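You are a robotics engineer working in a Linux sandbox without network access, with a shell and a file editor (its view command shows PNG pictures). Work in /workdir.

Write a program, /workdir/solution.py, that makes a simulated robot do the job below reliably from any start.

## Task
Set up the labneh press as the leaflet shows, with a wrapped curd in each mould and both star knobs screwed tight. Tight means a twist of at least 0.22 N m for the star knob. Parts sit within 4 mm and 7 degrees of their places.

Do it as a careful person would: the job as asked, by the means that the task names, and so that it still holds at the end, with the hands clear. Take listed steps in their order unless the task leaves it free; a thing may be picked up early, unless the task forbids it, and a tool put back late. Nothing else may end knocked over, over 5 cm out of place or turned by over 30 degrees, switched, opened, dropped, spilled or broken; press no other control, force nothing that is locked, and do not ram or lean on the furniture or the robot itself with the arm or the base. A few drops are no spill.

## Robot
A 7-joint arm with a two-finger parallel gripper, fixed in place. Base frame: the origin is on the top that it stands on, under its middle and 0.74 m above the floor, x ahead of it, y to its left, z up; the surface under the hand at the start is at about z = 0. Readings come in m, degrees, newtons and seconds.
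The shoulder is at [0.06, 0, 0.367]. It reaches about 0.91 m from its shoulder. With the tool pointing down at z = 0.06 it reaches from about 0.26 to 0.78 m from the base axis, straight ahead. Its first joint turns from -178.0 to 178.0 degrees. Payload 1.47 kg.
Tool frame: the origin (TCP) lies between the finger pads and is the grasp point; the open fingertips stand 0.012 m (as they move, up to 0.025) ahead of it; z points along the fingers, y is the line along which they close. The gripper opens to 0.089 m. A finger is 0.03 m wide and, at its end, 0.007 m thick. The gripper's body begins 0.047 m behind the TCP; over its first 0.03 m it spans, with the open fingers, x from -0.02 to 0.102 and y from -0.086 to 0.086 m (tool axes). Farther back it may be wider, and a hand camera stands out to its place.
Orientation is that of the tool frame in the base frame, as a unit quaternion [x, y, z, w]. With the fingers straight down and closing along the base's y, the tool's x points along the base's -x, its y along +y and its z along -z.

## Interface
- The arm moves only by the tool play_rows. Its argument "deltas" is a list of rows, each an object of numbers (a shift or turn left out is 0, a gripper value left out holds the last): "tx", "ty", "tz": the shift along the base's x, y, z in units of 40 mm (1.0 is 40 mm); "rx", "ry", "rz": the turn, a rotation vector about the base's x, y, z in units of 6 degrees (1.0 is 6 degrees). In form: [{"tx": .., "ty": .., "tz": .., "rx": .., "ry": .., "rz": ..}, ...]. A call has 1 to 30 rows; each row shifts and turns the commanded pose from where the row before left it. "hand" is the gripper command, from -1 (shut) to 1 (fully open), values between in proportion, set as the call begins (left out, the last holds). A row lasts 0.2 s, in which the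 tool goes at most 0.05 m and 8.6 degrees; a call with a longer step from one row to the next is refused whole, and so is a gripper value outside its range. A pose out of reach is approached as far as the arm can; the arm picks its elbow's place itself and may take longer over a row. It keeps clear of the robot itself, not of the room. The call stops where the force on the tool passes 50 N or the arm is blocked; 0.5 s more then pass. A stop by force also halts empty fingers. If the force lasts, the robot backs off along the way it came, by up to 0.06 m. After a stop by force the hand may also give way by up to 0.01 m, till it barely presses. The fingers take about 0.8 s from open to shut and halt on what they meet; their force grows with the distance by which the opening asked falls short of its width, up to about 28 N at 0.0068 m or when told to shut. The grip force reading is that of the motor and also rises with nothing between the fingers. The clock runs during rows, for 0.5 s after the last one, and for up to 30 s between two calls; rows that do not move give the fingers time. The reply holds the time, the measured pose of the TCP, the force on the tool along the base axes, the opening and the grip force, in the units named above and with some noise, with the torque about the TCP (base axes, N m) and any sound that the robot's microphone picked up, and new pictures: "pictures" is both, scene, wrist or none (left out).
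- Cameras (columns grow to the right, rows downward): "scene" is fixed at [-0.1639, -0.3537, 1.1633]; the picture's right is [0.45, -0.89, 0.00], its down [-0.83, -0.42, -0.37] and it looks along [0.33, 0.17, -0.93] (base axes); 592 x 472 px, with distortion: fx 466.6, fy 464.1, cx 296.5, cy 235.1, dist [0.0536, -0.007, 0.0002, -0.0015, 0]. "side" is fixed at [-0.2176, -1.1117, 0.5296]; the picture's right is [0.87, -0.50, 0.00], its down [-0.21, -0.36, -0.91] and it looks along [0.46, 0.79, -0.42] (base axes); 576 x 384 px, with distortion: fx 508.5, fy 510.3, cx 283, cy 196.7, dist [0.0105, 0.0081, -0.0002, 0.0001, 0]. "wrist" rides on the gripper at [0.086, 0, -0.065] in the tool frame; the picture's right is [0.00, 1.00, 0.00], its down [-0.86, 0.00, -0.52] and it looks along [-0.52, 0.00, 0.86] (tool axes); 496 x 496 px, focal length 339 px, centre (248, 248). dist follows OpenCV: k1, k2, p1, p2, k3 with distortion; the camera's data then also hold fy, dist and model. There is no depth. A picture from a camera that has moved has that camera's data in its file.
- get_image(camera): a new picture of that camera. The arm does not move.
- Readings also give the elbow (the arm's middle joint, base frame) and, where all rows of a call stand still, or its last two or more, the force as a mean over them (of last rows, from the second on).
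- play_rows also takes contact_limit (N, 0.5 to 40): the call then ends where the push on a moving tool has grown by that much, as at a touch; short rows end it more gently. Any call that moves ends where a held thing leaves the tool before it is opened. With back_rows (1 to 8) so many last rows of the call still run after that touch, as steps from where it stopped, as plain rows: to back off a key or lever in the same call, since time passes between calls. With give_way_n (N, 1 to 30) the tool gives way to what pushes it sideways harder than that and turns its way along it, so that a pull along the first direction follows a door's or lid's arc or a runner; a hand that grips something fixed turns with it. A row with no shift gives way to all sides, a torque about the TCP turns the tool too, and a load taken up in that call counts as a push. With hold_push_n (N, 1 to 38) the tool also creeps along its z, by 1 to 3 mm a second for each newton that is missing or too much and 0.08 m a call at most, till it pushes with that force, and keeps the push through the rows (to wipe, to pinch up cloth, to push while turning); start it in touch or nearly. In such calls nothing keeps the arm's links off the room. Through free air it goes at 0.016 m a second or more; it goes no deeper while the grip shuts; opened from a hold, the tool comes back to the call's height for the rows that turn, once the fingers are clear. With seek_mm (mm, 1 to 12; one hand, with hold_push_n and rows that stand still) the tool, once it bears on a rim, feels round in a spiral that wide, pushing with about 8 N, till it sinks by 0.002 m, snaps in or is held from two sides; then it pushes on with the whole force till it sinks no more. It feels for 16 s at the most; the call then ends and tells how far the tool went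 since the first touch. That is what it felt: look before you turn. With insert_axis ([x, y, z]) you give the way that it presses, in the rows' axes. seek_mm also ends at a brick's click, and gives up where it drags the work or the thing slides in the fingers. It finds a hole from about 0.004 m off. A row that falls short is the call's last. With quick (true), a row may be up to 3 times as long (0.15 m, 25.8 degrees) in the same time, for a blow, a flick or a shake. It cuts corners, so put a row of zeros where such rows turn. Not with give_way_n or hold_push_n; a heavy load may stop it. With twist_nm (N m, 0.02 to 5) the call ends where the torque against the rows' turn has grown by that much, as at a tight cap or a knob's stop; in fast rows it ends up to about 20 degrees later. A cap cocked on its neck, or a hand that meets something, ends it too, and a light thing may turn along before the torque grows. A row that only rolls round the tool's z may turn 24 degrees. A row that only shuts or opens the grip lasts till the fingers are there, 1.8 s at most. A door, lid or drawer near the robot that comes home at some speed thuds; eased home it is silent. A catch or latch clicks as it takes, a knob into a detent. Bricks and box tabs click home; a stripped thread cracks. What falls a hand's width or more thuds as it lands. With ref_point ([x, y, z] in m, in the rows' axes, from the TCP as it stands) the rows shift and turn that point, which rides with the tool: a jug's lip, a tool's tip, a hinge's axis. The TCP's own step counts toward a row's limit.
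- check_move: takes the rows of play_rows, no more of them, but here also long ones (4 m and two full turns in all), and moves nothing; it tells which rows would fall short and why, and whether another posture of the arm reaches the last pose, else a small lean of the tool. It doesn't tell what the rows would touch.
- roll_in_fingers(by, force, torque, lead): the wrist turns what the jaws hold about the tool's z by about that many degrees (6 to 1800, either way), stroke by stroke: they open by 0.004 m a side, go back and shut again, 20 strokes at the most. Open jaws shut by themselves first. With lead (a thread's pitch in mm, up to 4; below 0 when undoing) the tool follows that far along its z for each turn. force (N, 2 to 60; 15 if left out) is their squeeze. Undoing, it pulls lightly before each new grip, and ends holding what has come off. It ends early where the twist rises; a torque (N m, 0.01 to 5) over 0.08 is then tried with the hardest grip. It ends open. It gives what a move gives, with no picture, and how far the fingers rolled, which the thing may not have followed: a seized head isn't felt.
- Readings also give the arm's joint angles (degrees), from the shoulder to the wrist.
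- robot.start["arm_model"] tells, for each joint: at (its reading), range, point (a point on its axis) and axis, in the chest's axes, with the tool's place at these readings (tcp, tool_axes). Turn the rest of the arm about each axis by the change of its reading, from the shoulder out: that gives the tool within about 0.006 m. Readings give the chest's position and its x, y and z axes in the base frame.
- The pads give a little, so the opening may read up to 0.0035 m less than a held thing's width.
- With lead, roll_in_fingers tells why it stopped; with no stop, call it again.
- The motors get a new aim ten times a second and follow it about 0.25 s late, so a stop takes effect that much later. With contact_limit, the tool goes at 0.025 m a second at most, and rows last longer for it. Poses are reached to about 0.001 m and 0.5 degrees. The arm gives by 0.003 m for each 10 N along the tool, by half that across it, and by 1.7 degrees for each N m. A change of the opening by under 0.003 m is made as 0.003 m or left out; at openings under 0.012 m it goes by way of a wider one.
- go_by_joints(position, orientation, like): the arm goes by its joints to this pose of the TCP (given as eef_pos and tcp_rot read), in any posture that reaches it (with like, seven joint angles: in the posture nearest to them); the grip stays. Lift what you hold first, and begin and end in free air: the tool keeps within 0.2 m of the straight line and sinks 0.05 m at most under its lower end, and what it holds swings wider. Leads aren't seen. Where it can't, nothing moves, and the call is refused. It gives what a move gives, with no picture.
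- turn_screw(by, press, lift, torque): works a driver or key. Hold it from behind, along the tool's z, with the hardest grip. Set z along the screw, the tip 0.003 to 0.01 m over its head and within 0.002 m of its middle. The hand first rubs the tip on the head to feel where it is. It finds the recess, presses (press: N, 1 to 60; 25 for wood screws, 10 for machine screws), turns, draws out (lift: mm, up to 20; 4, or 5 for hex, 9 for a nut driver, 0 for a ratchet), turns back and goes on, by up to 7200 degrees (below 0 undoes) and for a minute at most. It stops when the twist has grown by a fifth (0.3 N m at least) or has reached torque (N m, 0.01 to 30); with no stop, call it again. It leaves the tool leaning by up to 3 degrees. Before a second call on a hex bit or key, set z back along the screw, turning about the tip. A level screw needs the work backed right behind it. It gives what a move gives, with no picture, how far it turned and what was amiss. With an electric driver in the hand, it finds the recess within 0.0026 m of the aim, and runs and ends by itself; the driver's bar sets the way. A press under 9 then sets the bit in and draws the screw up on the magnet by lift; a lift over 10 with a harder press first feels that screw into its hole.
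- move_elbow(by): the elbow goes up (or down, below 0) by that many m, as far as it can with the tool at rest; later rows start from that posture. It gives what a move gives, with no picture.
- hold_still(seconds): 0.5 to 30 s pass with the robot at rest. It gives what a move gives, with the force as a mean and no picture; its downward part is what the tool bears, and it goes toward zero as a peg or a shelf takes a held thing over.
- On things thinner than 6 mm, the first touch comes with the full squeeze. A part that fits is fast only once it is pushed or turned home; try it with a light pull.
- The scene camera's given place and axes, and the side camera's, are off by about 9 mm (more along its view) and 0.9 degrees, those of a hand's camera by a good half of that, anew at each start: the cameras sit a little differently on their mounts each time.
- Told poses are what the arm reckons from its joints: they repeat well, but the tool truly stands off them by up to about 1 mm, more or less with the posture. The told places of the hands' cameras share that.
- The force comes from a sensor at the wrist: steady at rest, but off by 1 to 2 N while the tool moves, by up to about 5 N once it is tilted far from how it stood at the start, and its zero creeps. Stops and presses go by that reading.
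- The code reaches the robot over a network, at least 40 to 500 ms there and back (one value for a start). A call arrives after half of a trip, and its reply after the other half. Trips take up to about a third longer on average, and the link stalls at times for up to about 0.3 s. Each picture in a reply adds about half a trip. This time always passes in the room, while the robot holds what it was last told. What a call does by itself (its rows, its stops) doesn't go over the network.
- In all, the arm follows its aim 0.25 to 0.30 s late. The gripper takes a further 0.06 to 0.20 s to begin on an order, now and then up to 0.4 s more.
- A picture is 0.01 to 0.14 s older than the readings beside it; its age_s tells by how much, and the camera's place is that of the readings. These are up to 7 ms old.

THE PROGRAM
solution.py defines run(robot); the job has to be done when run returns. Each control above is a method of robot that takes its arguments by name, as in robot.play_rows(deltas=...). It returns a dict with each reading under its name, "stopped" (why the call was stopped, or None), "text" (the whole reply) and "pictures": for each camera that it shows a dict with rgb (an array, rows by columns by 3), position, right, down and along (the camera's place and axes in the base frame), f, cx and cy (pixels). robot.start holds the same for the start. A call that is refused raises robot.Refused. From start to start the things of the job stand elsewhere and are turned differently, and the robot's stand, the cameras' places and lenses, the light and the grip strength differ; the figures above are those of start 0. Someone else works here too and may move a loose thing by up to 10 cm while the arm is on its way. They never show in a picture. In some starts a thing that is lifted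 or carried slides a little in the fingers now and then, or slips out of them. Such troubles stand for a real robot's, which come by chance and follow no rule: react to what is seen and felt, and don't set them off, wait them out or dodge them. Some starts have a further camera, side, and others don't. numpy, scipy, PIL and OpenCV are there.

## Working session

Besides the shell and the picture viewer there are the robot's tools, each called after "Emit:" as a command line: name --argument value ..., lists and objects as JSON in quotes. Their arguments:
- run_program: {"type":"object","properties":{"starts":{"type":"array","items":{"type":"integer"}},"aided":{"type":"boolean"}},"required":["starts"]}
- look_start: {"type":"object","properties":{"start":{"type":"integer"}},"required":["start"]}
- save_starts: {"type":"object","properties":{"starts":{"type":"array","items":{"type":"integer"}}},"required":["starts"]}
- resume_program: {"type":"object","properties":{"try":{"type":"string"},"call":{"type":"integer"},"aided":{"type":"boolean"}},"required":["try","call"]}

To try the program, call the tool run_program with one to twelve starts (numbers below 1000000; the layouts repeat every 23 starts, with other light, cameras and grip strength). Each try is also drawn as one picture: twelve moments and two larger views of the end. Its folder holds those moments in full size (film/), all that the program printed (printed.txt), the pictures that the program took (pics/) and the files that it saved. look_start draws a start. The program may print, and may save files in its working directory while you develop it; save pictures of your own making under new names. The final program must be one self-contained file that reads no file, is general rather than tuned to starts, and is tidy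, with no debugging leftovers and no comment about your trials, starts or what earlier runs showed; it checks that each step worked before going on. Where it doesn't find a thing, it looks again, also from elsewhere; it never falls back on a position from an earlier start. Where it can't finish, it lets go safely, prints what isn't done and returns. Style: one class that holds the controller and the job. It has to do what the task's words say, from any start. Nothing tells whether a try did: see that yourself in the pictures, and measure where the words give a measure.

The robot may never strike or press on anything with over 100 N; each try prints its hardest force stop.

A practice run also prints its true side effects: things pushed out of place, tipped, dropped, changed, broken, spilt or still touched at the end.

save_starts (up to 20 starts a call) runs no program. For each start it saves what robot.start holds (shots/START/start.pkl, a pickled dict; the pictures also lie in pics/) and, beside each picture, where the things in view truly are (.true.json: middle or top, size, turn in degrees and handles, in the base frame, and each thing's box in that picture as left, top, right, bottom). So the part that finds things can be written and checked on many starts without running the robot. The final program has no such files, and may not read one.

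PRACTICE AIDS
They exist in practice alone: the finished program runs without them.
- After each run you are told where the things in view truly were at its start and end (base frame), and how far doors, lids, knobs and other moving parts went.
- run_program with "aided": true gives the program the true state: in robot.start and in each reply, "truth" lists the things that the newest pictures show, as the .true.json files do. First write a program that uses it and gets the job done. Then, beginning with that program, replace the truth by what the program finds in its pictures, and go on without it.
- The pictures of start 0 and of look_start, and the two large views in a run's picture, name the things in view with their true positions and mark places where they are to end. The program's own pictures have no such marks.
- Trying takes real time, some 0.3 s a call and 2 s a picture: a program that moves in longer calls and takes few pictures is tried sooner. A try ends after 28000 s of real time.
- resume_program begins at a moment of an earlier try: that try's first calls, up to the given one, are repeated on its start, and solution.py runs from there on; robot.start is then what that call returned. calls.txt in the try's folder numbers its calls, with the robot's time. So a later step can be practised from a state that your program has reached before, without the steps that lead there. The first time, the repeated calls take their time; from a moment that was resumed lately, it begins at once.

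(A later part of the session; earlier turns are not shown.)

```bash
cd /workdir && sed -n 1,290p p4_job.py
```

```text
    # ------------------------------------------------------------------ looking round

    def scan(self, poses, count=None):
        """Pictures from those of these poses that can be reached."""
        return list(islice((self.look() for pose in poses if self.travel(pose)), count))

    def overview(self, turn):
        """Pictures of the whole table, from stands that are swung round by this much."""
        return self.scan(from_polar(np.add(key, (0, turn, 0, 0, 0, 0))) for key in SURVEY)

    def look_round(self, point, reach):
        """Up to three pictures of a point from different sides."""
        if self.contorted() and not self.held:
            self.take_posture(0, to_polar(frame(point))[1])
        stands = ((0, -30), (-70, 0), (70, 0), (0, 10), (-50, -30), (50, -30), (-40, 20), (40, 20), (0, -50))
        return self.scan((self.eye_pose(point, reach, spin, inward) for spin, inward in stands), 3)

    def survey(self):
        """Looks over the table, calibrates the camera on the press base and finds the things."""
        self.travel(from_polar((0.38, to_polar(self.tool)[1], 0.36, 0, 0, 0)))
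        views = []
        for turn in (0, 20, -20):
            views += self.overview(turn)
            self.learn_wood(views)
            self.find_table(views)
            for kind in ("leaflet", "base"):
                self.take_stock([kind], views, slack=0.016)
            if len(self.things) == 2:
                break
        else:
            raise Failure("the press base or the leaflet is not to be seen")
        self.base = self.all_of("base")[0]
        self.find_walls()
        close = self.calibrate(views)
        for thing in self.things:
            thing.pose = self.measure(thing, close if thing is self.base else views)[0]
        self.take_stock(COUNTS, views + close)

    def find_walls(self):
        """Keeps the hand from the wall behind the leaflet and from what stands beside the table."""
        middle, size, yaw = cv2.minAreaRect(self.table)
        for quarter in range(4):
            side = frame((*middle, 0), (0, 0, yaw + 90 * quarter))
            wall = side[:2, 0] @ self.all_of("leaflet")[0].pose[:2, 1] > 0.7
            edge = size[quarter % 2] / 2 + (0 if wall else 0.05)
            self.room.append(solid(apply(side, block((edge, edge + 1), (-2, 2), (-0.1, 2 if wall else 0.15)))))

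    def calibrate(self, views):
        """Fits the camera's place on the hand to pictures of the press base from all round."""
        base, level = self.base, (0.005, 0.005, 0, 0, 0, 3)
        stands = ((0, -30), (-55, 0), (-125, -8), (-90, -20), (0, 0), (55, 0), (125, -8), (90, -20))
        close = self.scan(self.eye_pose(apply(base.pose, (0, 0, SLAB_TOP)), 0.33, *stand) for stand in stands)
        base.pose = self.fit(base, base.pose, views + close, level, reaches=(12, 9, 6, 4), calibrate=True)[0]
        base.pose, support = self.fit(base, base.pose, close, level, calibrate=True)
        log("calibrated", len(close), round(support, 2))
        if len(close) < 3 or support < 0.4:
            raise Failure("the camera could not be calibrated on the press base")
        return close

    def study(self, thing):
        """Measures a thing that may lean on another or have fallen over. Returns whether it is there."""
        views = self.look_round(apply(thing.pose, (0, 0, thing.form.height / 2)), 0.26)
        pose, quality = self.measure_askew(thing, views)
        self.note("study", thing, pose, views, quality)
        if quality > 0.3:
            thing.pose, thing.unsure = pose, False
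        return quality > 0.3

    def candidates(self, kind, lost):
        """Things that may be a missing one, first round where it was lost and then all over the table."""
        if lost:
            if lost.placed:
                yield new_thing(kind, lost.pose)
            place = lost.pose[:3, 3] * [1, 1, 0]
            yield from self.detect([kind], self.look_round(place, 0.36), middle=place, span=0.25)[:3]
        for turn in (0, 20, -20):
            yield from self.detect([kind], self.overview(turn))[:3]

    def search(self, kind, lost=None):
        """Finds a missing thing and adds it to the known ones."""
        self.set_gap(OPEN)
        for thing in self.candidates(kind, lost):
            self.note("candidate", thing, q=thing.quality)
            if thing.quality > 0.04 and self.study(thing):
                self.things.append(thing)
                return thing
        raise Failure(f"a {kind} is not to be seen")

    def find_press(self):
        """Measures the press base anew, and shifts all that is on it along."""
        before = self.base.pose
        views = self.look_round(apply(before, (0, 0, SLAB_TOP)), 0.38)
        parts = [(thing, np.linalg.inv(before) @ thing.pose) for thing in self.things if thing.placed]
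        measured = []
        for pose in [before, *self.blobs("base", views, before[:3, 3], 0.3)[:2]]:
            self.base.pose = pose @ frame(turn=(0, 0, 180 * (pose[:3, 0] @ before[:3, 0] < 0)))
            measured.append(self.measure(self.base, views, 0.016))
        pose, quality = max(measured, key=lambda result: result[1])
        self.note("press", self.base, pose, views, quality)
        self.base.pose = pose if quality > 0.25 else before
        for thing, on_base in parts:
            thing.pose = self.base.pose @ on_base

    # ------------------------------------------------------------------ picking up

    @staticmethod
    def grasps(kind, lean):
        """The tool's poses that hold a part, in the part's frame, leaning about the line of closing."""
        part = PARTS[kind]
        heel = 0.011 * np.clip(lean / 24, -1, 1)
        tip = part.tip + (0.015 - abs(heel)) * np.sin(np.radians(abs(lean)))
        return [frame(turn=(0, 0, yaw)) @ frame((part.spot[0], y, tip)) @ DOWN @ frame(turn=(0, lean, 0))
                @ frame((heel, 0, -tip_lead(part.width)))
                for yaw, y in product(part.yaws, {part.spot[1], -part.spot[1]})]

    @staticmethod
    def waist_grasps(thing):
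        """The tool's poses that hold a fallen part by its waist, in its frame."""
        height, width = PARTS[thing.kind].waist
        heading = np.degrees(np.arctan2(thing.pose[1, 2], thing.pose[0, 2]))
        waist = np.linalg.inv(thing.pose) @ frame(apply(thing.pose, (0, 0, height)), (0, 0, heading))
        rolls = range(0, 180, 30) if tilt_of(thing.pose) > 165 else (0, 22, -22)
        return [frame(turn=(0, 0, roll)) @ waist @ frame(turn=(0, 0, yaw)) @ DOWN
                @ frame(turn=(0, lean, 0)) @ frame((0, 0, 0.007 - tip_lead(width)))
                for roll, yaw, lean in product(rolls, (0, 180), range(LEAN_RANGE[0], LEAN_RANGE[1] + 1, 15))]

    @staticmethod
    def righting(thing, in_hand):
        """The tool's lean that sets a held part most nearly upright, and the tilt that is then left."""
        lean = np.degrees(np.arctan2(in_hand[0, 2], -in_hand[2, 2]))
        if SHAPES[thing.kind].reversible:
            lean = wrap(lean - np.mean(LEAN_RANGE), 180) + np.mean(LEAN_RANGE)
        return np.clip(lean, *LEAN_RANGE), abs(lean - np.clip(lean, *LEAN_RANGE))

    def grasp_options(self, thing, grasps, width):
        """The best of these grasps that have room."""
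        options, back = [], frame((0, 0, -0.06))
        for grasp in grasps:
            tool = thing.pose @ grasp
            if self.strain(tool) < np.inf and self.lowest(tool, width) > 0.001:
                gap = width + PARTS[thing.kind].spare
                room = min(self.clearance(pose, gap, skip=thing) for pose in (tool, tool @ back))
                cost = self.strain(tool) - 100 * min(room, 0.02) + self.righting(thing, np.linalg.inv(grasp))[1] / 5
                if room > 0.002:
                    options.append(SimpleNamespace(cost=cost, pose=tool @ back, further=[tool], grasp=grasp,
                                                   width=width))
        return self.best(options, 5)

    def approach(self, thing):
        """Brings the open hand over a part and measures it from there. Returns the grasp and its width."""
        part = PARTS[thing.kind]
        for _ in range(4):
            options = []
            if tilt_of(thing.pose) < 50:
                for lean in (0, 12, -12, 24, -24, 36, -36):
                    options += self.grasp_options(thing, self.grasps(thing.kind, lean), part.width)
            if tilt_of(thing.pose) > 20 and part.waist:
                options += self.grasp_options(thing, self.waist_grasps(thing), part.waist[1])
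            option = self.travel_to_one(options, f"the {thing.kind}")
            self.set_gap(option.width + part.spare)
            before, view = thing.pose, self.look()
            pose, quality = self.measure(thing, [view], 0.012)
            self.note("hover", thing, pose, [view], quality)
            if quality < 0.25:
                raise Trouble(f"the {thing.kind} is not where it was")
            thing.pose = pose
            if distance(before, pose) < 0.008 and np.linalg.norm(turn_between(before, pose)) < 12:
                break
        return option.grasp, option.width

    def pick(self, thing):
        """Takes a part and lifts it. Returns whether it is held straight."""
        if thing.unsure or any(self.overlaps(thing, slate, 0.01) for slate in self.all_of("slate")):
            self.study(thing)
        grasp, width = self.approach(thing)
        tool = thing.pose @ grasp
        self.move(tool @ frame((0, 0, -0.055)))
        if self.move(tool, 0.005, contact_limit=6) and distance(self.tool, tool) > 0.003:
            raise Trouble(f"the fingers met something at the {thing.kind}")
        thing.in_hand = np.linalg.inv(grasp)
        thing.in_hand[[0, 2], 3] = (np.linalg.inv(self.tool) @ thing.pose)[[0, 2], 3]
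        self.grip(thing, width)
        view = self.look()
        if thing.kind == "mould":
            self.centre_camera(view)
        seen, thing.clarity = self.see_held(view, thing.in_hand)
        self.note("held", thing, view.tool @ seen, [view], thing.clarity)
        log("   bias", ((seen - thing.in_hand)[:3, 3] * 1000).round(2), turn_between(thing.in_hand, seen).round(2))
        if not self.gripping() or thing.clarity < 0.2 or not -0.012 < self.gap - width < 0.005:
            self.let_go()
            raise Trouble(f"the {thing.kind} is not in the fingers")
        thing.seems = np.linalg.inv(thing.in_hand) @ seen
        gripped = self.tool
        if self.move(shifted(gripped, (0, 0, 0.045)), 0.005, contact_limit=8):
            self.move(gripped, 0.005, contact_limit=12)
            self.let_go()
            raise Trouble(f"the {thing.kind} does not come up freely")
        return tilt_of(grasp @ DOWN) < 1 and tilt_of(thing.pose) < 4

    def grip(self, thing, width):
        """Shuts the fingers on a part; on a curd in small steps, and only till they hold it."""
        if thing.kind == "curd":
            for gap in np.arange(width + 0.003, width - 0.011, -0.0032):
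                self.set_gap(gap)
                if self.reply["grip_force"] > CURD_GRIP:
                    break
            corners, across, squeeze = thing.form.corners, thing.in_hand[1, :3], 1 - (self.gap + 0.001) / width
            thing.form = shape((LIGHT,), [solid(corners - squeeze * np.outer(corners @ across, across))])
        else:
            self.set_gap(0)
        self.held = thing

    def gripping(self):
        """Whether the fingers' opening and force tell that they hold something."""
        return self.gap > 0.0004 and self.reply["grip_force"] > (0.6 if self.held.kind == "curd" else 5)

    def let_go(self):
        """Opens the fingers a little wider than the part that they held."""
        thing, self.held = self.held, None
        thing.form = SHAPES[thing.kind]
        self.set_gap(max(self.gap, PARTS[thing.kind].width) + 0.012)

    def centre_camera(self, view):
        """Corrects the camera's sideways place by the held part, which the fingers have centred."""
        pose = view.tool @ self.held.in_hand
        seen, support = self.fit(self.held, pose, [view], (0.003, 0.003, 0.003, 0, 0, 0), reaches=(9, 6, 3, 2))
        log("   centre", round((seen - pose)[:3, 3] @ view.tool[:3, 1] * 1000, 2), round(support, 2))
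        if support > 0.6:
            self.mount[1, 3] -= (seen - pose)[:3, 3] @ view.tool[:3, 1]

    def see_held(self, view, in_hand, spread=(0.003, 0.0007, 0.003, 0, 4, 0.5)):
        """Where the held part shows in the tool frame, if it is near this pose, and how clearly."""
        pose, support = self.fit(self.held, view.tool @ in_hand, [view], spread, view.tool[:3, :3])
        return np.linalg.inv(view.tool) @ pose, support

    def check_hold(self, view):
        """Follows a slide of the held part in the fingers. Returns whether it was a large one."""
        thing, steps = self.held, np.linspace(-0.014, 0.014, 29)
        before = thing.in_hand @ thing.seems
        unmoved = self.see_held(view, before, np.zeros(6))[1]
        seen, support = self.see_held(view, before)
        swept = self.sweep(thing, view.tool @ before, [view], (steps, [0], steps, [0], np.arange(-15, 16, 3), [0]),
                           view.tool[:3, :3])[0]
        other, other_support = self.see_held(view, np.linalg.inv(view.tool) @ swept)
        log("   supports", round(unmoved, 2), round(support, 2), round(other_support, 2))
        colour, other_colour = (self.colour_match(thing, view.tool @ pose, [view])[0] for pose in (seen, other))
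        if other_support > support + 0.15 and other_colour > colour - 0.05:
            seen, support = self.see_held(view, other)
        self.note("held", thing, view.tool @ seen @ np.linalg.inv(thing.seems), [view], support)
        log("   slide", ((seen - before)[:3, 3] * 1000).round(2), turn_between(before, seen).round(2))
        if not self.gripping() or support < min(0.3, 0.6 * thing.clarity):
            raise Trouble(f"the {thing.kind} has shifted or slipped from the fingers")
        if support < unmoved + 0.12:
            return False
        thing.in_hand = seen @ np.linalg.inv(thing.seems)
        return distance(before, seen) > 0.003 or np.linalg.norm(turn_between(before, seen)) > 3

    # ------------------------------------------------------------------ putting down

    def carry(self, goals, rise, load=None):
        """Brings the held part over one of these poses and returns that pose."""
        thing, options = self.held, []
        wide = max(self.gap, PARTS[thing.kind].width) + 0.012
        for goal in goals:
            tool = goal @ np.linalg.inv(thing.in_hand)
            if self.strain(tool) < np.inf and self.lowest(tool, self.gap) > 0.0005:
                room = min(self.clearance(shifted(tool, (0, 0, z)), gap, load)
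                           for z, gap in product((0, rise), (self.gap, wide)))
                if room > 0:
                    options.append(SimpleNamespace(cost=self.strain(tool) - 100 * min(room, 0.03), goal=goal,
                                                   pose=shifted(tool, (0, 0, rise + 0.02)),
                                                   further=[shifted(tool, (0, 0, -0.012))]))
        return self.travel_to_one(self.best(options, 10), f"the place for the {thing.kind}").goal

    def free_spots(self):
        """The places on the table that have the most room for the held part, near ones first."""
        taken = np.concatenate([apply(thing.pose, thing.form.skin) for thing in self.things if thing is not self.held])

        def merit(spot):
            free = min(np.hypot(*(taken[:, :2] - spot[:2]).T).min(), self.inset(spot) - 0.02)
            return min(free - self.held.form.radius, 0.08) - 0.04 * np.linalg.norm(spot - self.tool[:3, 3])

        spots = [from_polar((radius, bearing, 0, 0, 0, 0))[:3, 3]
                 for radius in np.arange(0.35, 0.61, 0.05) for bearing in range(-100, 81, 6)]
        return sorted(spots, key=merit, reverse=True)[:6]

    def set_down(self):
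        """Stands the held part on a free piece of the table, as upright as the hand can."""
        thing, goals = self.held, []
        with suppress(Trouble):
```

```bash
cd /workdir && sed -n 290,550p p4_job.py
```

```text
        with suppress(Trouble):
            self.check_hold(self.look())
        lean = self.righting(thing, thing.in_hand)[0]
        for spot, yaw in product(self.free_spots(), ALL_ROUND):
            tool = frame(turn=(0, 0, yaw)) @ DOWN @ frame(turn=(0, lean, 0))
            middle = apply(tool @ thing.in_hand, (0, 0, thing.form.height / 2))
            low = min(self.lowest(tool, self.gap, thing), self.lowest(tool, self.gap) - 0.002)
            goals.append(shifted(tool @ thing.in_hand, spot - (*middle[:2], low)))
        goal = self.carry(goals, 0.02, thing)
        self.move(shifted(goal @ np.linalg.inv(thing.in_hand), (0, 0, -0.008)), 0.003, contact_limit=4)
        thing.pose, thing.unsure = goal, thing.troubles > 0 or tilt_of(goal) > 5
        self.let_go()
        self.move(shifted(self.tool, (0, 0, 0.06)))

    def lower(self, tool, part):
        """Lowers the held part till it bears on something. Returns how far the tool is still above this pose."""
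        free = self.reply["force"][2]
        self.move(shifted(tool, (0, 0, 0 if part.drop else -0.008)), 0.003, contact_limit=5)
        log("   contact", ((self.tool - tool)[:3, 3] * 1000).round(2))
        # A part that only scrapes ends that move too, so the rest is done in steps that are felt at rest.
        for z in np.arange((self.tool - tool)[2, 3] - 0.002, -0.002, -0.002):
            if (self.tool - tool)[2, 3] < part.play / 2 or self.reply["force"][2] - free > 3:
                break
            self.move(shifted(tool, (0, 0, z)))
        log("   stepped", ((self.tool - tool)[:3, 3] * 1000).round(2), round(self.reply["force"][2] - free, 1))
        if not self.gripping():
            raise Trouble(f"the {self.held.kind} has slipped from the fingers")
        if (self.tool - tool)[2, 3] > part.play and not part.drop:
            self.play([{}] * 3, hold_push_n=6, seek_mm=4, insert_axis=[0, 0, -1])
            log("   seek", ((self.tool - tool)[:3, 3] * 1000).round(2))
        return (self.tool - tool)[2, 3]

    def check_host(self, host, view):
        """Measures the thing that the held part is to go on, from the posture that will put it there."""
        spread = (0.0008, 0.0008, 0.0005, 0, 0, 0.3 * bool(host.form.period))
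        pose, support = self.fit(host, host.pose, [view], spread, others=self.neighbours(host))
        self.note("host", host, pose, [view], support)
        log("   host change", ((pose - host.pose)[:3, 3] * 1000).round(2), round(support, 2))
        if support > 0.4:
            host.pose = pose
        return support > 0.3

    def seat(self, host, place):
        """Puts the held part at this place on its host."""
        thing, doubted = self.held, False
        part = PARTS[thing.kind]
        rise, yaws = part.rise - part.drop, (0, 180) if thing.form.period == 180 else ALL_ROUND
        for _ in range(5):
            goals = [host.pose @ frame(np.add(place, (0, 0, part.drop)), (0, 0, yaw)) for yaw in yaws]
            on_host = np.linalg.inv(host.pose) @ self.carry(goals, rise)
            view = self.look()
            if self.check_hold(view):
                continue
            if self.check_host(host, view) or doubted:
                tool = host.pose @ on_host @ np.linalg.inv(thing.in_hand)
                self.aim(shifted(tool, (0, 0, rise + 0.004)))
                left = self.lower(tool, part)
                if left < part.play:
                    thing.pose, thing.placed = host.pose @ on_host @ frame((0, 0, -part.drop)), True
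                    self.let_go()
                    self.move(shifted(self.tool, (0, 0, rise + 0.03)))
                    return
                self.move(shifted(self.tool, (0, 0, rise + 0.02 - left)), 0.005, contact_limit=12)
            if not doubted:
                self.find_press()
            doubted = True
        raise Trouble(f"the {thing.kind} does not go into its place")

    @staticmethod
    def sits(pose, goal):
        """Whether a part with this pose is in its place; a knob may be on its way down its rod."""
        offset = (pose - goal)[:3, 3]
        return np.hypot(*offset[:2]) < 0.0038 and -0.013 < offset[2] < 0.004 and tilt_of(pose) < 7

    def check_place(self, thing, goal):
        """Looks whether a part that was let go sits in its place."""
        view = self.look()
        pose, quality = self.measure(thing, [view], 0.004)
        self.note("placed", thing, pose, [view], quality)
        log("   placed change", ((pose - goal)[:3, 3] * 1000).round(2))
        if quality < 0.2 or not self.sits(pose, goal):
            views = self.look_round(apply(goal, (0, 0, thing.form.height)), 0.22)
            pose, quality = self.measure(thing, views, 0.004)
            self.note("placed2", thing, pose, views, quality)
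            if quality < 0.15 or not self.sits(pose, goal):
                raise Trouble(f"the {thing.kind} does not sit in its place")
        thing.pose = pose

    # ------------------------------------------------------------------ the knobs

    def reach_knob(self, knob):
        """Brings the open hand over a knob, at the end of a stroke that has room.

        Returns the stroke's length and the spin at which it begins.
        """
        options = []
        self.set_gap(PARTS["knob"].width + PARTS["knob"].spare)
        for stroke, grasp in product((180, 120, 60), self.grasps("knob", 0)):
            tools = [knob.pose @ frame(turn=(0, 0, turn)) @ grasp for turn in range(0, stroke + 1, 30)]
            cost = max(map(self.strain, tools)) - stroke / 90
            if cost < np.inf and min(self.clearance(tool, self.gap, skip=knob) for tool in tools) > 0.003:
                options.append(SimpleNamespace(cost=cost, pose=shifted(tools[0], (0, 0, 0.03)), stroke=stroke,
                                               further=[shifted(tool, (0, 0, -0.015)) for tool in tools]))
        option = self.travel_to_one(self.best(options, 18), "a knob", knob.cramped)
        return option.stroke, to_polar(option.further[-1])[3]

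    def wind_back(self, knob, spin):
        """Rolls the open hand back to this spin, and measures the knob from both ends of that roll."""
        views, back = [self.look()], spin - to_polar(self.tool)[3]
        count, steps = int(abs(back) / 20) + 1, np.linspace(-0.005, 0.005, 11)
        self.play([self.row((0, 0, 0), -self.tool[:3, 2] * back / count)] * count + [{}] * 2)
        views.append(self.look())
        pose = self.sweep(knob, knob.pose, views, (steps, steps, steps, [0], [0], range(-30, 30, 10)))[0]
        pose, quality = self.rate(knob, pose, views, (0.002, 0.002, 0.002, 0, 0, 5), ())
        self.note("knob", knob, pose, views, quality)
        if quality < 0.25:
            raise Trouble("a knob is not on its rod")
        knob.pose = pose
        knob.seat = knob.seat or KNOB_Z + np.clip(pose[2, 3] - KNOB_ON_Z, -0.003, 0.003)

    def turn_knob(self, knob, degrees, short=-np.inf):
        """Screws a knob down by up to this much, but to this far short of its seat. Returns whether it came tight."""
        (stroke, spin), opening = self.reach_knob(knob), self.gap
        for index in range(degrees // stroke):
            self.wind_back(knob, spin)
            left = (knob.pose[2, 3] - knob.seat - short) / PITCH * 360
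            if left < stroke / 2:
                break
            tool = min((knob.pose @ grasp for grasp in self.grasps("knob", 0)),
                       key=lambda pose: np.linalg.norm(turn_between(self.tool, pose)))
            if index == 0 and self.move(tool, 0.005, contact_limit=6):
                raise Trouble("the fingers met something at a knob")
            self.aim(tool)
            try:
                reply = self.read(self.robot.roll_in_fingers(by=stroke, force=25, torque=TWIST, lead=PITCH * 1000))
            except self.robot.Refused as refusal:
                reply = {"stopped": f"refused: {refusal}"}
            self.set_gap(opening)
            rolled, stopped = reply.get("fingers rolled", 0), reply["stopped"] or ""
            knob.pose = knob.pose @ frame((0, 0, -PITCH * rolled / 360), (0, 0, -rolled))
            if "twist" in stopped:
                return True
            if stopped or rolled < 6:
                knob.cramped += 1
                break
        return False

    def run_down(self, knob):
        """Screws a knob down till it is just above its collar; further down it would tip the bar."""
        for _ in range(4):
            tight = self.turn_knob(knob, 3240, 0.0015)
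            if knob.pose[2, 3] - knob.seat < (0.0045 if tight else 0.0021):
                return
        raise Failure("a knob does not go down its rod")

    def tighten(self, knobs):
        """Turns the knobs by turns till both are tight, and the first still is."""
        firm = 0
        for knob in islice(cycle(knobs), 20):
            try:
                firm = firm + 1 if self.turn_knob(knob, 360) else 0
            except Trouble as trouble:
                log("TROUBLE", trouble)
                firm = 0
                self.draw_clear()
                self.find_press()
            if firm == 3:
                return
        raise Failure("the knobs do not come tight")

    # ------------------------------------------------------------------ the job

    def fetch(self, thing):
        """Picks a part up; one that comes up leaning is stood upright and taken again."""
        for _ in range(4):
            if self.pick(thing):
                return
            self.set_down()
        raise Trouble(f"the {thing.kind} does not stand upright")

    def recover(self, thing):
        """Sets a part down if it is still held, and else finds it again. Returns the part."""
        thing.troubles += 1
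        if self.held:
            self.play([{}] * 4)
            if self.gripping():
                self.draw_clear()
                self.set_down()
                return thing
            thing.pose = self.tool @ thing.in_hand
            self.let_go()
        self.draw_clear()
        if thing.placed:
            self.find_press()
        self.things = [other for other in self.things if other is not thing]
        return self.search(thing.kind, thing)

    def install(self, kind, host, place):
        """Fetches a part of this kind and seats it on its host, trying anew where that goes wrong."""
        thing = None
        for attempt in range(8):
            try:
                if thing:
                    thing = self.recover(thing)
                    thing.placed, thing.troubles = self.sits(thing.pose, host.pose @ frame(place)), attempt
                if not (thing and thing.placed):
                    loose = [other for other in self.all_of(kind) if not other.placed] or [self.search(kind)]
                    thing = min(loose, key=lambda other: other.troubles)
                    self.fetch(thing)
                    self.seat(host, place)
                    self.check_place(thing, host.pose @ frame(place))
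                if kind == "knob":
                    self.run_down(thing)
                return thing
            except Trouble as trouble:
                log("TROUBLE", trouble)
                reason = trouble
        raise Failure(str(reason))

    def assemble(self):
        """The leaflet's steps, in their order."""
        self.survey()
        for thing in self.things:
            self.note("found", thing, q=thing.quality)
        tray = self.install("tray", self.base, (0, 0, SLAB_TOP))
        moulds = [self.install("mould", tray, (x, 0, FLOOR)) for x in (-SEAT_X, SEAT_X)]
        for mould in moulds:
            self.install("curd", mould, (0, 0, FLOOR))
        for mould in moulds:
            self.install("plunger", mould, (0, 0, FLOOR + SHAPES["curd"].height))
        self.install("bar", self.base, (0, 0, BAR_Z))
        for x in (-ROD_X, ROD_X):
            self.install("collar", self.base, (x, 0, COLLAR_Z))
        self.tighten([self.install("knob", self.base, (x, 0, KNOB_ON_Z)) for x in (-ROD_X, ROD_X)][::-1])

    def withdraw(self):
        """Puts down what is still held and takes the hand clear."""
        with suppress(Trouble):
            if self.held and self.gripping():
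                self.draw_clear()
                self.set_down()
        with suppress(Trouble):
            if self.held:
                self.move(shifted(self.tool, (0, 0, -self.tool[2, 3])), 0.004, contact_limit=4)
                self.let_go()
            self.draw_clear()
            self.move(shifted(self.tool, (0, 0, 0.05)))

    def run(self):
        try:
            self.assemble()
        except (Trouble, Failure) as failure:
            missing = [kind for kind in PARTS if sum(thing.placed for thing in self.all_of(kind)) < COUNTS[kind]]
            print(f"Stopped because {failure}. Not done:", ", ".join([*missing, "tightening the knobs"]))
        self.withdraw()


def run(robot):
    LabnehPress(robot).run()
```

```bash
cd /workdir && cat dev.py devrun.py full.py quick.py lg.sh build.sh exp.py tl.py ed.py; ls runs | tail -20
```

```text
import pickle, time, traceback
np.set_printoptions(precision=4, suppress=True, linewidth=170)
LOG = open('log.txt', 'w')
def log(*a):
    print(*a, file=LOG, flush=True)
class Spy:
    def __init__(s, robot):
        s.r = robot; s.n = 0; s.start = robot.start; s.Refused = robot.Refused
    def __getattr__(s, name):
        f = getattr(s.r, name)
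        def g(**k):
            s.n += 1
            r = f(**k)
            o = {a: b for a, b in k.items() if a != 'deltas'}
            if name == 'check_move':
                if 'would fall short' in r: log(f'  #{s.n} check', str(r['would fall short'])[:200])
            else:
                extra = {a[:12]: (b[:70] if isinstance(b, str) and name == 'play_rows' else b) for a, b in r.items() if a not in ('mean force', 'text', 'clock', 'eef_pos', 'tcp_rot', 'force', 'torque', 'finger_gap', 'grip_force', 'joint angles', 'elbow', 'chest position', 'chest axes', 'pictures', 'truth') and b}
                log(f"  #{s.n} t{r['clock']:.0f} {name[:4]}{len(k.get('deltas', []))}", o or '', r['eef_pos'], 'F', r['force'], 'g', r['finger_gap'], r['grip_force'], 'q', [round(x) for x in r['joint angles']], extra or '')
            return r
        return g
class Dev(LabnehPress):
    nview = 0; truth = []
    def look(s):
        v = super().look(); s.nview += 1; v.n = s.nview
        p = dict(s.reply['pictures']['wrist']); p.update(tcp=s.tool[:3, 3], gap=s.gap, mount=s.mount, truth=s.reply.get('truth'), things=[(t.kind, t.pose) for t in s.things], held=(s.held.kind, s.held.in_hand) if s.held else None)
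        pickle.dump(p, open(f'v{v.n:03d}.pkl', 'wb')); log('view', v.n)
        s.truth = s.reply.get('truth') or []
        return v
    def note(s, what, thing, pose=None, views=(), q=None):
        pose = thing.pose if pose is None else pose
        c = apply(pose, (0, 0, thing.form.height / 2)); e = ''
        T = s.truth['things'] if isinstance(s.truth, dict) else s.truth
        T = [o for o in T if thing.kind in o['name']]
        if T:
            o = min(T, key=lambda o: np.linalg.norm(c - o['centre'])); e = f"err {((c - o['centre']) * 1000).round(1)} true tilt {o['tilt']} yaw {o['yaw']}"
        log(what, thing.kind, pose[:3, 3], f'yaw {yaw_of(pose):.1f} tilt {tilt_of(pose):.1f}', '' if q is None else f'q {q:.2f}', e)
        for v in views[-1:]:
            im = np.ascontiguousarray(v.image.clip(0, 255).astype(np.uint8)[..., ::-1])
            pts = s.outline(thing, pose, v)[0]
            for x, y in s.project(v, apply(pose, pts))[::2]:
                if 0 <= x < 495 and 0 <= y < 495: im[int(round(y)), int(round(x))] = (0, 255, 0)
            cv2.imwrite(f'o{v.n:03d}_{what}_{thing.kind}.jpg', im)
    def dump(s, name):
        pickle.dump({k: v for k, v in s.__dict__.items() if k not in ('robot', 'reply', 'truth')}, open(name, 'wb'))
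    def install(s, *a):
        s.dump(f'state{s.robot.n:03d}.pkl'); log('==== install', a[0], 'state', s.robot.n)
        return super().install(*a)
    def recover(s, thing):
        s.dump(f'state{s.robot.n:03d}_rec.pkl')
        r = s.robot.r.get_image(camera='scene'); s.robot.n += 1; cv2.imwrite(f'rec{s.robot.n:03d}.jpg', r['pictures']['scene']['rgb'][..., ::-1])
        T = r.get('truth') or []; T = T['things'] if isinstance(T, dict) else T
        log('   truth', [(o['centre'], o['tilt']) for o in T if thing.kind in o['name']], 'tool', s.tool[:3, 3])
        return super().recover(thing)
    def quick(s): return QUICK and min(to_polar(s.base.pose @ frame((x, 0, 0)))[0] for x in (-.1, .1)) > .215
    def run_down(s, knob): s.turn_knob(knob, 360, 0) if s.quick() else super().run_down(knob)
    def tighten(s, knobs): s.quick() or super().tighten(knobs)
def run(robot):
    job = Dev(Spy(robot))
    try:
        job.run()
    except Exception:
        log(traceback.format_exc()); print(traceback.format_exc()[-300:])
    log('END')
    job.dump('state.pkl')

QUICK = False

QUICK = True
#!/bin/bash
# lg.sh run from to : compact log lines
sed -n "$2,$3p" runs/$1/log.txt | sed -E "s/'joints allow': \[[^]]*\],? ?//; s/, 'stopped in r': '[^']*'//; s/\{\} *$//; s/\{'position': .*'like': \[([^]]*)\].*\}( \[)/GO\2/; s/'pictures': 'wrist'/pic/; s/'contact_limit'/cl/; s/'hand': (-?[0-9]\.[0-9]{0,2})[0-9]*/hand \1/; s/([0-9]\.[0-9]{4})[0-9]+/\1/g; s/, / /g; s/ +/ /g; s/'force': 25 'torque': 0.34 'lead': 1.25//" | cut -c1-${4:-190}
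#!/bin/bash
# usage: build.sh [extra files appended after the final program]; with none, the debug lines are stripped
cd /workdir
if [ $# -eq 0 ]; then python3 strip.py > solution.py; else cat p1_geo.py p2_see.py p3_move.py p4_job.py "$@" > solution.py; fi
python3 -m py_compile solution.py
def resume(robot):
    j = Dev.__new__(Dev); j.__dict__.update(STATE); j.robot = Spy(robot); j.read(robot.start); return j
def run(robot):
    j = resume(robot); r = j.robot
    def steer(target, key, tag):
        for n in range(8):
            change = target - j.joints
            if abs(change[key]).max() < 10: break
            change *= min(1, 30 / abs(change).max())
            fix = j.tool @ np.linalg.inv(j.tool_at(j.joints))
            s = j.follow([fix @ j.tool_at(j.joints + change * k / 8) for k in range(1, 9)])
            log(tag, j.joints.round(), to_polar(j.tool).round(2), s or '')
    try:
        az = -92
        E0 = np.add(ELBOW_UP, np.eye(7)[0] * az)
        for sign in (1, -1):
            m = np.array([sign, 1, sign, 1, sign, 1, sign]); b = np.eye(7)[0] * az
            steer(np.array([15, -30, -15, 145, 105, 25, -95]) * m + b, [4, 5], 'A')
            q = j.joints.copy(); q[5] = -35; steer(q, [5], 'B')
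            steer(np.array(WRIST_OVER[0]) * m + b, [4, 5], 'C')
            log(j.travel(from_polar((.27, az, .27, -30 * sign, 0, 0))), j.joints.round())
            log(j.travel(from_polar((.184, az, .2, -30 * sign, 0, 0)), [from_polar((.17, az, .135, -30 * sign, 0, 0))]), j.joints.round())
            log(j.travel(from_polar((.27, az, .27, 0, 0, 0))), j.joints.round())
            steer(np.array([15, -30, -15, 145, 75, -25, -65]) * m + b, [4, 5], 'a')
            q = j.joints.copy(); q[5] = 35; steer(q, [5], 'b')
            steer(E0, [4, 5], 'c')
            log(j.travel(from_polar((.27, az, .27, 0, 0, 0))), j.joints.round())
    except Exception:
        log(traceback.format_exc())
import sys,time,pickle,glob
from truth import things
src=open('/workdir/p1_geo.py').read()+open('/workdir/p2_see.py').read()+open('/workdir/p3_move.py').read()+open('/workdir/p4_job.py').read()
exec(src)
from mont import mont
np.set_printoptions(precision=4,suppress=True,linewidth=150)
def log(*a): pass
def new(start=0):
    j=LabnehPress(SimpleNamespace(start=pickle.load(open(f'/workdir/shots/{start}/start.pkl','rb'))));j.note=lambda *a,**k:None;return j
def load(j,f,state=False):
    p=pickle.load(open(f,'rb'));v=j.digest(p,p['tcp'],p['gap']);v.p=p;v.rgb=p['rgb']
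    if state:
        j.mount=p['mount'].copy();j.tool=v.tool;j.gap=p['gap']
        j.things=[new_thing(k,q) for k,q in p['things']]
    return v
def T(kind,pose): return new_thing(kind,pose)
def draw(j,v,items,scale=2,crop=None):
    im=cv2.resize(np.ascontiguousarray(v.rgb[...,::-1]),None,fx=scale,fy=scale,interpolation=cv2.INTER_CUBIC);P=[]
    for it in items:
        pts=it if isinstance(it,np.ndarray) else apply(it.pose,j.outline(it,it.pose,v)[0])
        px=(j.project(v,pts)+.5)*scale-.5;P.append(px)
        for x,y in px: cv2.circle(im,(int(round(x)),int(round(y))),1 if scale>1.5 else 0,(0,255,0),-1)
    if crop and len(np.concatenate(P)):
        c=np.concatenate(P).mean(0).astype(int).clip(crop//2,496*scale-crop//2).astype(int);im=im[c[1]-crop//2:c[1]+crop//2,c[0]-crop//2:c[0]+crop//2]
    return im
PAL=np.array([[0,0,0],[40,70,120],[90,90,90],[230,230,230],[0,200,255],[0,0,255]],np.uint8)
def sub(f, a, b, n=1):
    s = open('/workdir/' + f).read()
    assert s.count(a) == n, (f, s.count(a), a[:60])
    open('/workdir/' + f, 'w').write(s.replace(a, b))
def between(f, a, b, new):
    s = open('/workdir/' + f).read()
    assert s.count(a) == 1, (f, s.count(a), a)
    i = s.index(a); k = s.index(b, i + 1) if b else len(s)
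    open('/workdir/' + f, 'w').write(s[:i] + new + s[k:])
P1, P2, P3, P4 = 'p1_geo.py', 'p2_see.py', 'p3_move.py', 'p4_job.py'
017_start2
018_start1
018_start2
018_start3
018_start6
019_start2
020_start2
021_start1
021_start25
021_start39
021_start40
024_start40
025_start25
025_start30
025_start32
025_start35
025_start38
025_start39
025_start43
025_start44
```

```bash
cd /workdir && cat runs/025_start39/log.txt | cut -c1-260; for s in 25 30 32 38 44 43 35; do echo "--- $s"; grep 'TROUBLE\|centre\|calibrated\|seek' runs/025_start$s/log.txt | cut -c1-160; done
```

```text
  #2 t6 play26  [0.4103, 0.1462, 0.3607] F [-0.2, 0.2, -0.5] g 0.0888 0.1 q [43, -20, -18, 130, -7, 69, 6] {'joints allow': [180.0, -230.0]}
  #4 t11 play18  [0.1443, 0.4773, 0.3992] F [-0.7, -0.1, -0.6] g 0.0888 0.1 q [76, -21, 4, 142, 4, 24, -3] {'joints allow': [210.0, -220.0]}
  #5 t12 play1 {'pictures': 'wrist'} [0.1444, 0.4773, 0.3992] F [-1.1, -0.2, -0.5] g 0.0888 0.1 q [76, -21, 4, 142, 4, 24, -3] {'joints allow': [210.0, -220.0]}
view 1
  #7 t16 play14  [0.4571, 0.2785, 0.4004] F [-0.6, -0.6, -0.7] g 0.0888 0.1 q [46, -22, -10, 141, -9, 24, 7] {'joints allow': [200.0, -220.0]}
  #8 t17 play1 {'pictures': 'wrist'} [0.457, 0.2786, 0.4004] F [-0.6, -0.6, -0.6] g 0.0888 0.1 q [46, -22, -10, 141, -9, 24, 7] {'joints allow': [200.0, -220.0]}
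view 2
  #10 t21 play14  [0.5374, -0.0843, 0.4] F [0.6, -0.6, -1.0] g 0.0888 0.1 q [16, -23, -25, 140, -20, 26, 15] {'joints allow': [220.0, -220.0]}
  #11 t22 play1 {'pictures': 'wrist'} [0.5375, -0.0842, 0.4001] F [0.4, -0.8, -0.7] g 0.0888 0.0 q [16, -23, -25, 140, -20, 26, 15] {'joints allow': [220.0, -220.0]}
view 3
  #13 t26 play14  [0.3386, -0.3973, 0.4006] F [0.7, -0.8, 0.2] g 0.0888 0.0 q [-15, -27, -38, 139, -35, 29, 25] {'joints allow': [220.0, -220.0]}
  #14 t27 play1 {'pictures': 'wrist'} [0.3386, -0.3973, 0.4005] F [0.6, -0.8, 0.3] g 0.0888 0.1 q [-15, -27, -38, 140, -35, 29, 25] {'joints allow': [220.0, -220.0]}
view 4
  #16 t31 play14  [-0.0242, -0.4778, 0.4006] F [0.2, -0.1, 0.4] g 0.0888 0.0 q [-46, -33, -49, 138, -48, 35, 34] {'joints allow': [220.0, -220.0]}
  #17 t32 play1 {'pictures': 'wrist'} [-0.0243, -0.4778, 0.4005] F [0.3, -0.2, 0.5] g 0.0888 0.0 q [-46, -33, -49, 138, -48, 35, 34] {'joints allow': [220.0, -220.0]}
view 5
  #19 t36 play9  [0.06, -0.3295, 0.33] F [0.0, 0.0, 0.2] g 0.0888 0.0 q [-87, -36, -3, 151, -2, 55, 1] {'joints allow': [230.0, 0.0]}
  #20 t37 play1 {'pictures': 'wrist'} [0.06, -0.3295, 0.33] F [0.2, 0.0, 0.2] g 0.0888 0.1 q [-87, -36, -3, 151, -2, 55, 1] {'joints allow': [230.0, 0.0]}
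view 6
  #22 t41 play13  [0.3301, -0.1895, 0.3305] F [0.3, -0.2, 0.2] g 0.0888 0.0 q [-53, -38, 16, 151, 12, 57, -10] {'joints allow': [230.0, -230.0]}
  #23 t42 play1 {'pictures': 'wrist'} [0.33, -0.1895, 0.3305] F [0.4, -0.4, 0.0] g 0.0888 0.1 q [-53, -38, 16, 151, 12, 57, -10] {'joints allow': [230.0, -230.0]}
view 7
  #25 t45 play11  [0.3854, 0.0572, 0.329] F [-0.1, -0.3, 0.3] g 0.0888 0.1 q [-15, -39, 22, 151, 18, 57, -15] {'joints allow': [10.0, -230.0]}
  #26 t46 play1 {'pictures': 'wrist'} [0.3854, 0.0571, 0.329] F [-0.2, 0.1, 0.1] g 0.0888 0.1 q [-15, -39, 22, 151, 18, 57, -15] {'joints allow': [10.0, -230.0]}
view 8
  #28 t50 play12  [0.2252, 0.2859, 0.3306] F [0.0, -0.4, -0.4] g 0.0888 0.1 q [17, -45, 36, 149, 31, 63, -26] {'joints allow': [40.0, -230.0]}
  #29 t51 play1 {'pictures': 'wrist'} [0.2253, 0.2858, 0.3306] F [0.1, -0.5, -0.3] g 0.0888 0.1 q [17, -45, 36, 149, 31, 63, -26] {'joints allow': [40.0, -230.0]}
view 9
  #31 t64 play28  [0.1449, -0.2477, 0.2526] F [0.0, 0.0, 0.3] g 0.0888 0.1 q [-57, -41, -15, 164, -12, 55, 43] {'joints allow': [0.0, -30.0]}
  #32 t66 play7  [0.1424, -0.249, 0.2526] F [0.4, -0.1, 0.1] g 0.0888 0.1 q [-57, -41, -15, 164, -12, 55, 43] {'out of reach': "row 1 (row 1: the arm would meet the robot's body; short by 0.021 m an", 'joints allow': [0.0, -20.0]}
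  #33 t68 play8  [0.2345, -0.2095, 0.2661] F [0.2, 0.1, 0.1] g 0.0888 0.0 q [-41, -40, -9, 161, -7, 56, 34] {'joints allow': [200.0, -260.0]}
  #35 t77 play8  [0.1264, -0.2702, 0.2425] F [0.0, 0.2, -0.2] g 0.0888 0.0 q [-52, -36, -25, 161, -18, 54, 14] {'joints allow': [230.0, -230.0]}
  #36 t78 play1 {'pictures': 'wrist'} [0.1265, -0.2702, 0.2425] F [-0.2, 0.3, -0.1] g 0.0888 0.0 q [-52, -36, -25, 161, -18, 54, 14] {'joints allow': [230.0, -230.0]}
view 10
  #38 t81 play11  [0.1857, -0.2182, 0.2414] F [0.2, 0.0, 0.2] g 0.0888 0.0 q [-35, -43, -26, 165, -21, 57, -22] {'joints allow': [270.0, -190.0]}
  #39 t82 play1 {'pictures': 'wrist'} [0.1857, -0.2183, 0.2414] F [0.3, 0.2, 0.1] g 0.0888 0.1 q [-35, -43, -26, 165, -21, 57, -22] {'joints allow': [270.0, -190.0]}
view 11
calibrated 2 0.89
  #40 t88 play8 {'contact_limit': 12} [0.1855, -0.2183, 0.2619] F [0.1, 0.2, 0.0] g 0.0888 0.1 q [-28, -48, -31, 162, -26, 64, -17] {'joints allow': [0.0, -200.0]}
  #41 t90 play6  [0.1852, -0.2184, 0.3115] F [0.5, 0.4, -0.1] g 0.0888 0.0 q [-24, -52, -30, 155, -24, 75, -15] {'joints allow': [0.0, -210.0]}
END
--- 25
calibrated 6 0.83
   centre 1.32 0.93
   centre 0.0 0.88
TROUBLE the fingers met something at the bar
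  #246 t507 play3 {'hold_push_n': 6, 'seek_mm': 4, 'insert_axis': [0, 0, -1]} [0.1409, -0.2663, 0.1475] F [0.5, 3.2, -0.1] g 0.03 27.9 q [-177, 108, 96, 160, -9
   seek [-1.05  0.19 14.06]
TROUBLE the wrist has no room to turn over
  #316 t625 play3 {'hold_push_n': 6, 'seek_mm': 4, 'insert_axis': [0, 0, -1]} [0.1411, -0.2647, 0.1475] F [0.2, -0.4, -0.5] g 0.03 28.0 q [-50, -17, -26, 168, -
   seek [-0.75  1.79 12.92]
  #338 t667 play3 {'hold_push_n': 6, 'seek_mm': 4, 'insert_axis': [0, 0, -1]} [0.1382, -0.2657, 0.1668] F [-0.6, 0.3, -0.4] g 0.03 27.9 q [-8, -85, -80, 164, -8
   seek [-2.95  0.52 33.06]
  #349 t686 play3 {'hold_push_n': 6, 'seek_mm': 4, 'insert_axis': [0, 0, -1]} [0.14, -0.2651, 0.158] F [-0.6, -0.2, 1.0] g 0.03 27.5 q [-6, -82, -82, 164, -82, 
   seek [-1.29  1.43 24.74]
TROUBLE the bar does not go into its place
  #396 t776 play3 {'hold_push_n': 6, 'seek_mm': 4, 'insert_axis': [0, 0, -1]} [0.139, -0.2642, 0.152] F [0.5, -1.0, 0.3] g 0.03 28.1 q [-32, -26, -53, 169, -38,
   seek [-1.77  1.37 17.  ]
  #413 t812 play3 {'hold_push_n': 6, 'seek_mm': 4, 'insert_axis': [0, 0, -1]} [0.1393, -0.2647, 0.1523] F [-0.7, 0.1, -0.4] g 0.03 27.6 q [-5, -82, -83, 163, -8
   seek [-2.01  2.04 17.69]
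  #423 t834 play3 {'hold_push_n': 6, 'seek_mm': 4, 'insert_axis': [0, 0, -1]} [0.1409, -0.2671, 0.1316] F [0.1, -0.3, 2.6] g 0.03 27.6 q [5, -77, -87, 156, -78,
   seek [-0.07 -0.37 -3.15]
  #495 t965 play3 {'hold_push_n': 6, 'seek_mm': 4, 'insert_axis': [0, 0, -1]} [0.0529, -0.1825, 0.1465] F [0.0, 0.3, 1.9] g 0.0215 28.1 q [-10, -22, -67, 162, 1
   seek [-1.96 -0.7  -5.1 ]
--- 30
calibrated 8 0.89
   centre -0.29 0.97
TROUBLE the mould has slipped from the fingers
   centre -0.13 0.93
   centre 0.11 0.91
TROUBLE the bar has slipped from the fingers
--- 32
calibrated 5 0.89
   centre 0.6 0.95
   centre 0.03 0.85
   centre -0.1 0.95
--- 38
calibrated 8 0.87
   centre 0.49 0.98
   centre -0.0 0.87
--- 44
calibrated 8 0.9
   centre -0.32 0.7
TROUBLE the place for the mould is out of reach
   centre 0.03 0.95
   centre -0.1 0.76
TROUBLE the mould does not come up freely
TROUBLE the mould is not where it was
   centre 0.1 0.85
   centre -0.03 0.92
TROUBLE the plunger has slipped from the fingers
TROUBLE the bar has slipped from the fingers
TROUBLE the bar has slipped from the fingers
  #613 t1114 play3 {'hold_push_n': 6, 'seek_mm': 4, 'insert_axis': [0, 0, -1]} [-0.0251, -0.3287, 0.1446] F [1.1, 1.5, 3.6] g 0.0216 27.8 q [-87, -4, -18, 158, 
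   seek [ 0.04  1.37 -6.97]
--- 43
calibrated 8 0.86
   centre 0.07 0.99
   centre -0.03 0.93
--- 35
calibrated 8 0.89
TROUBLE the tray has slipped from the fingers
   centre -0.6 0.77
TROUBLE the fingers met something at the mould
   centre -0.16 0.92
TROUBLE the plunger is not in the fingers
TROUBLE the bar is out of reach
TROUBLE the bar is out of reach
TROUBLE the bar is out of reach
TROUBLE the bar is out of reach
TROUBLE the bar is out of reach
TROUBLE the bar is out of reach
TROUBLE the bar is out of reach
TROUBLE the bar is out of reach
```

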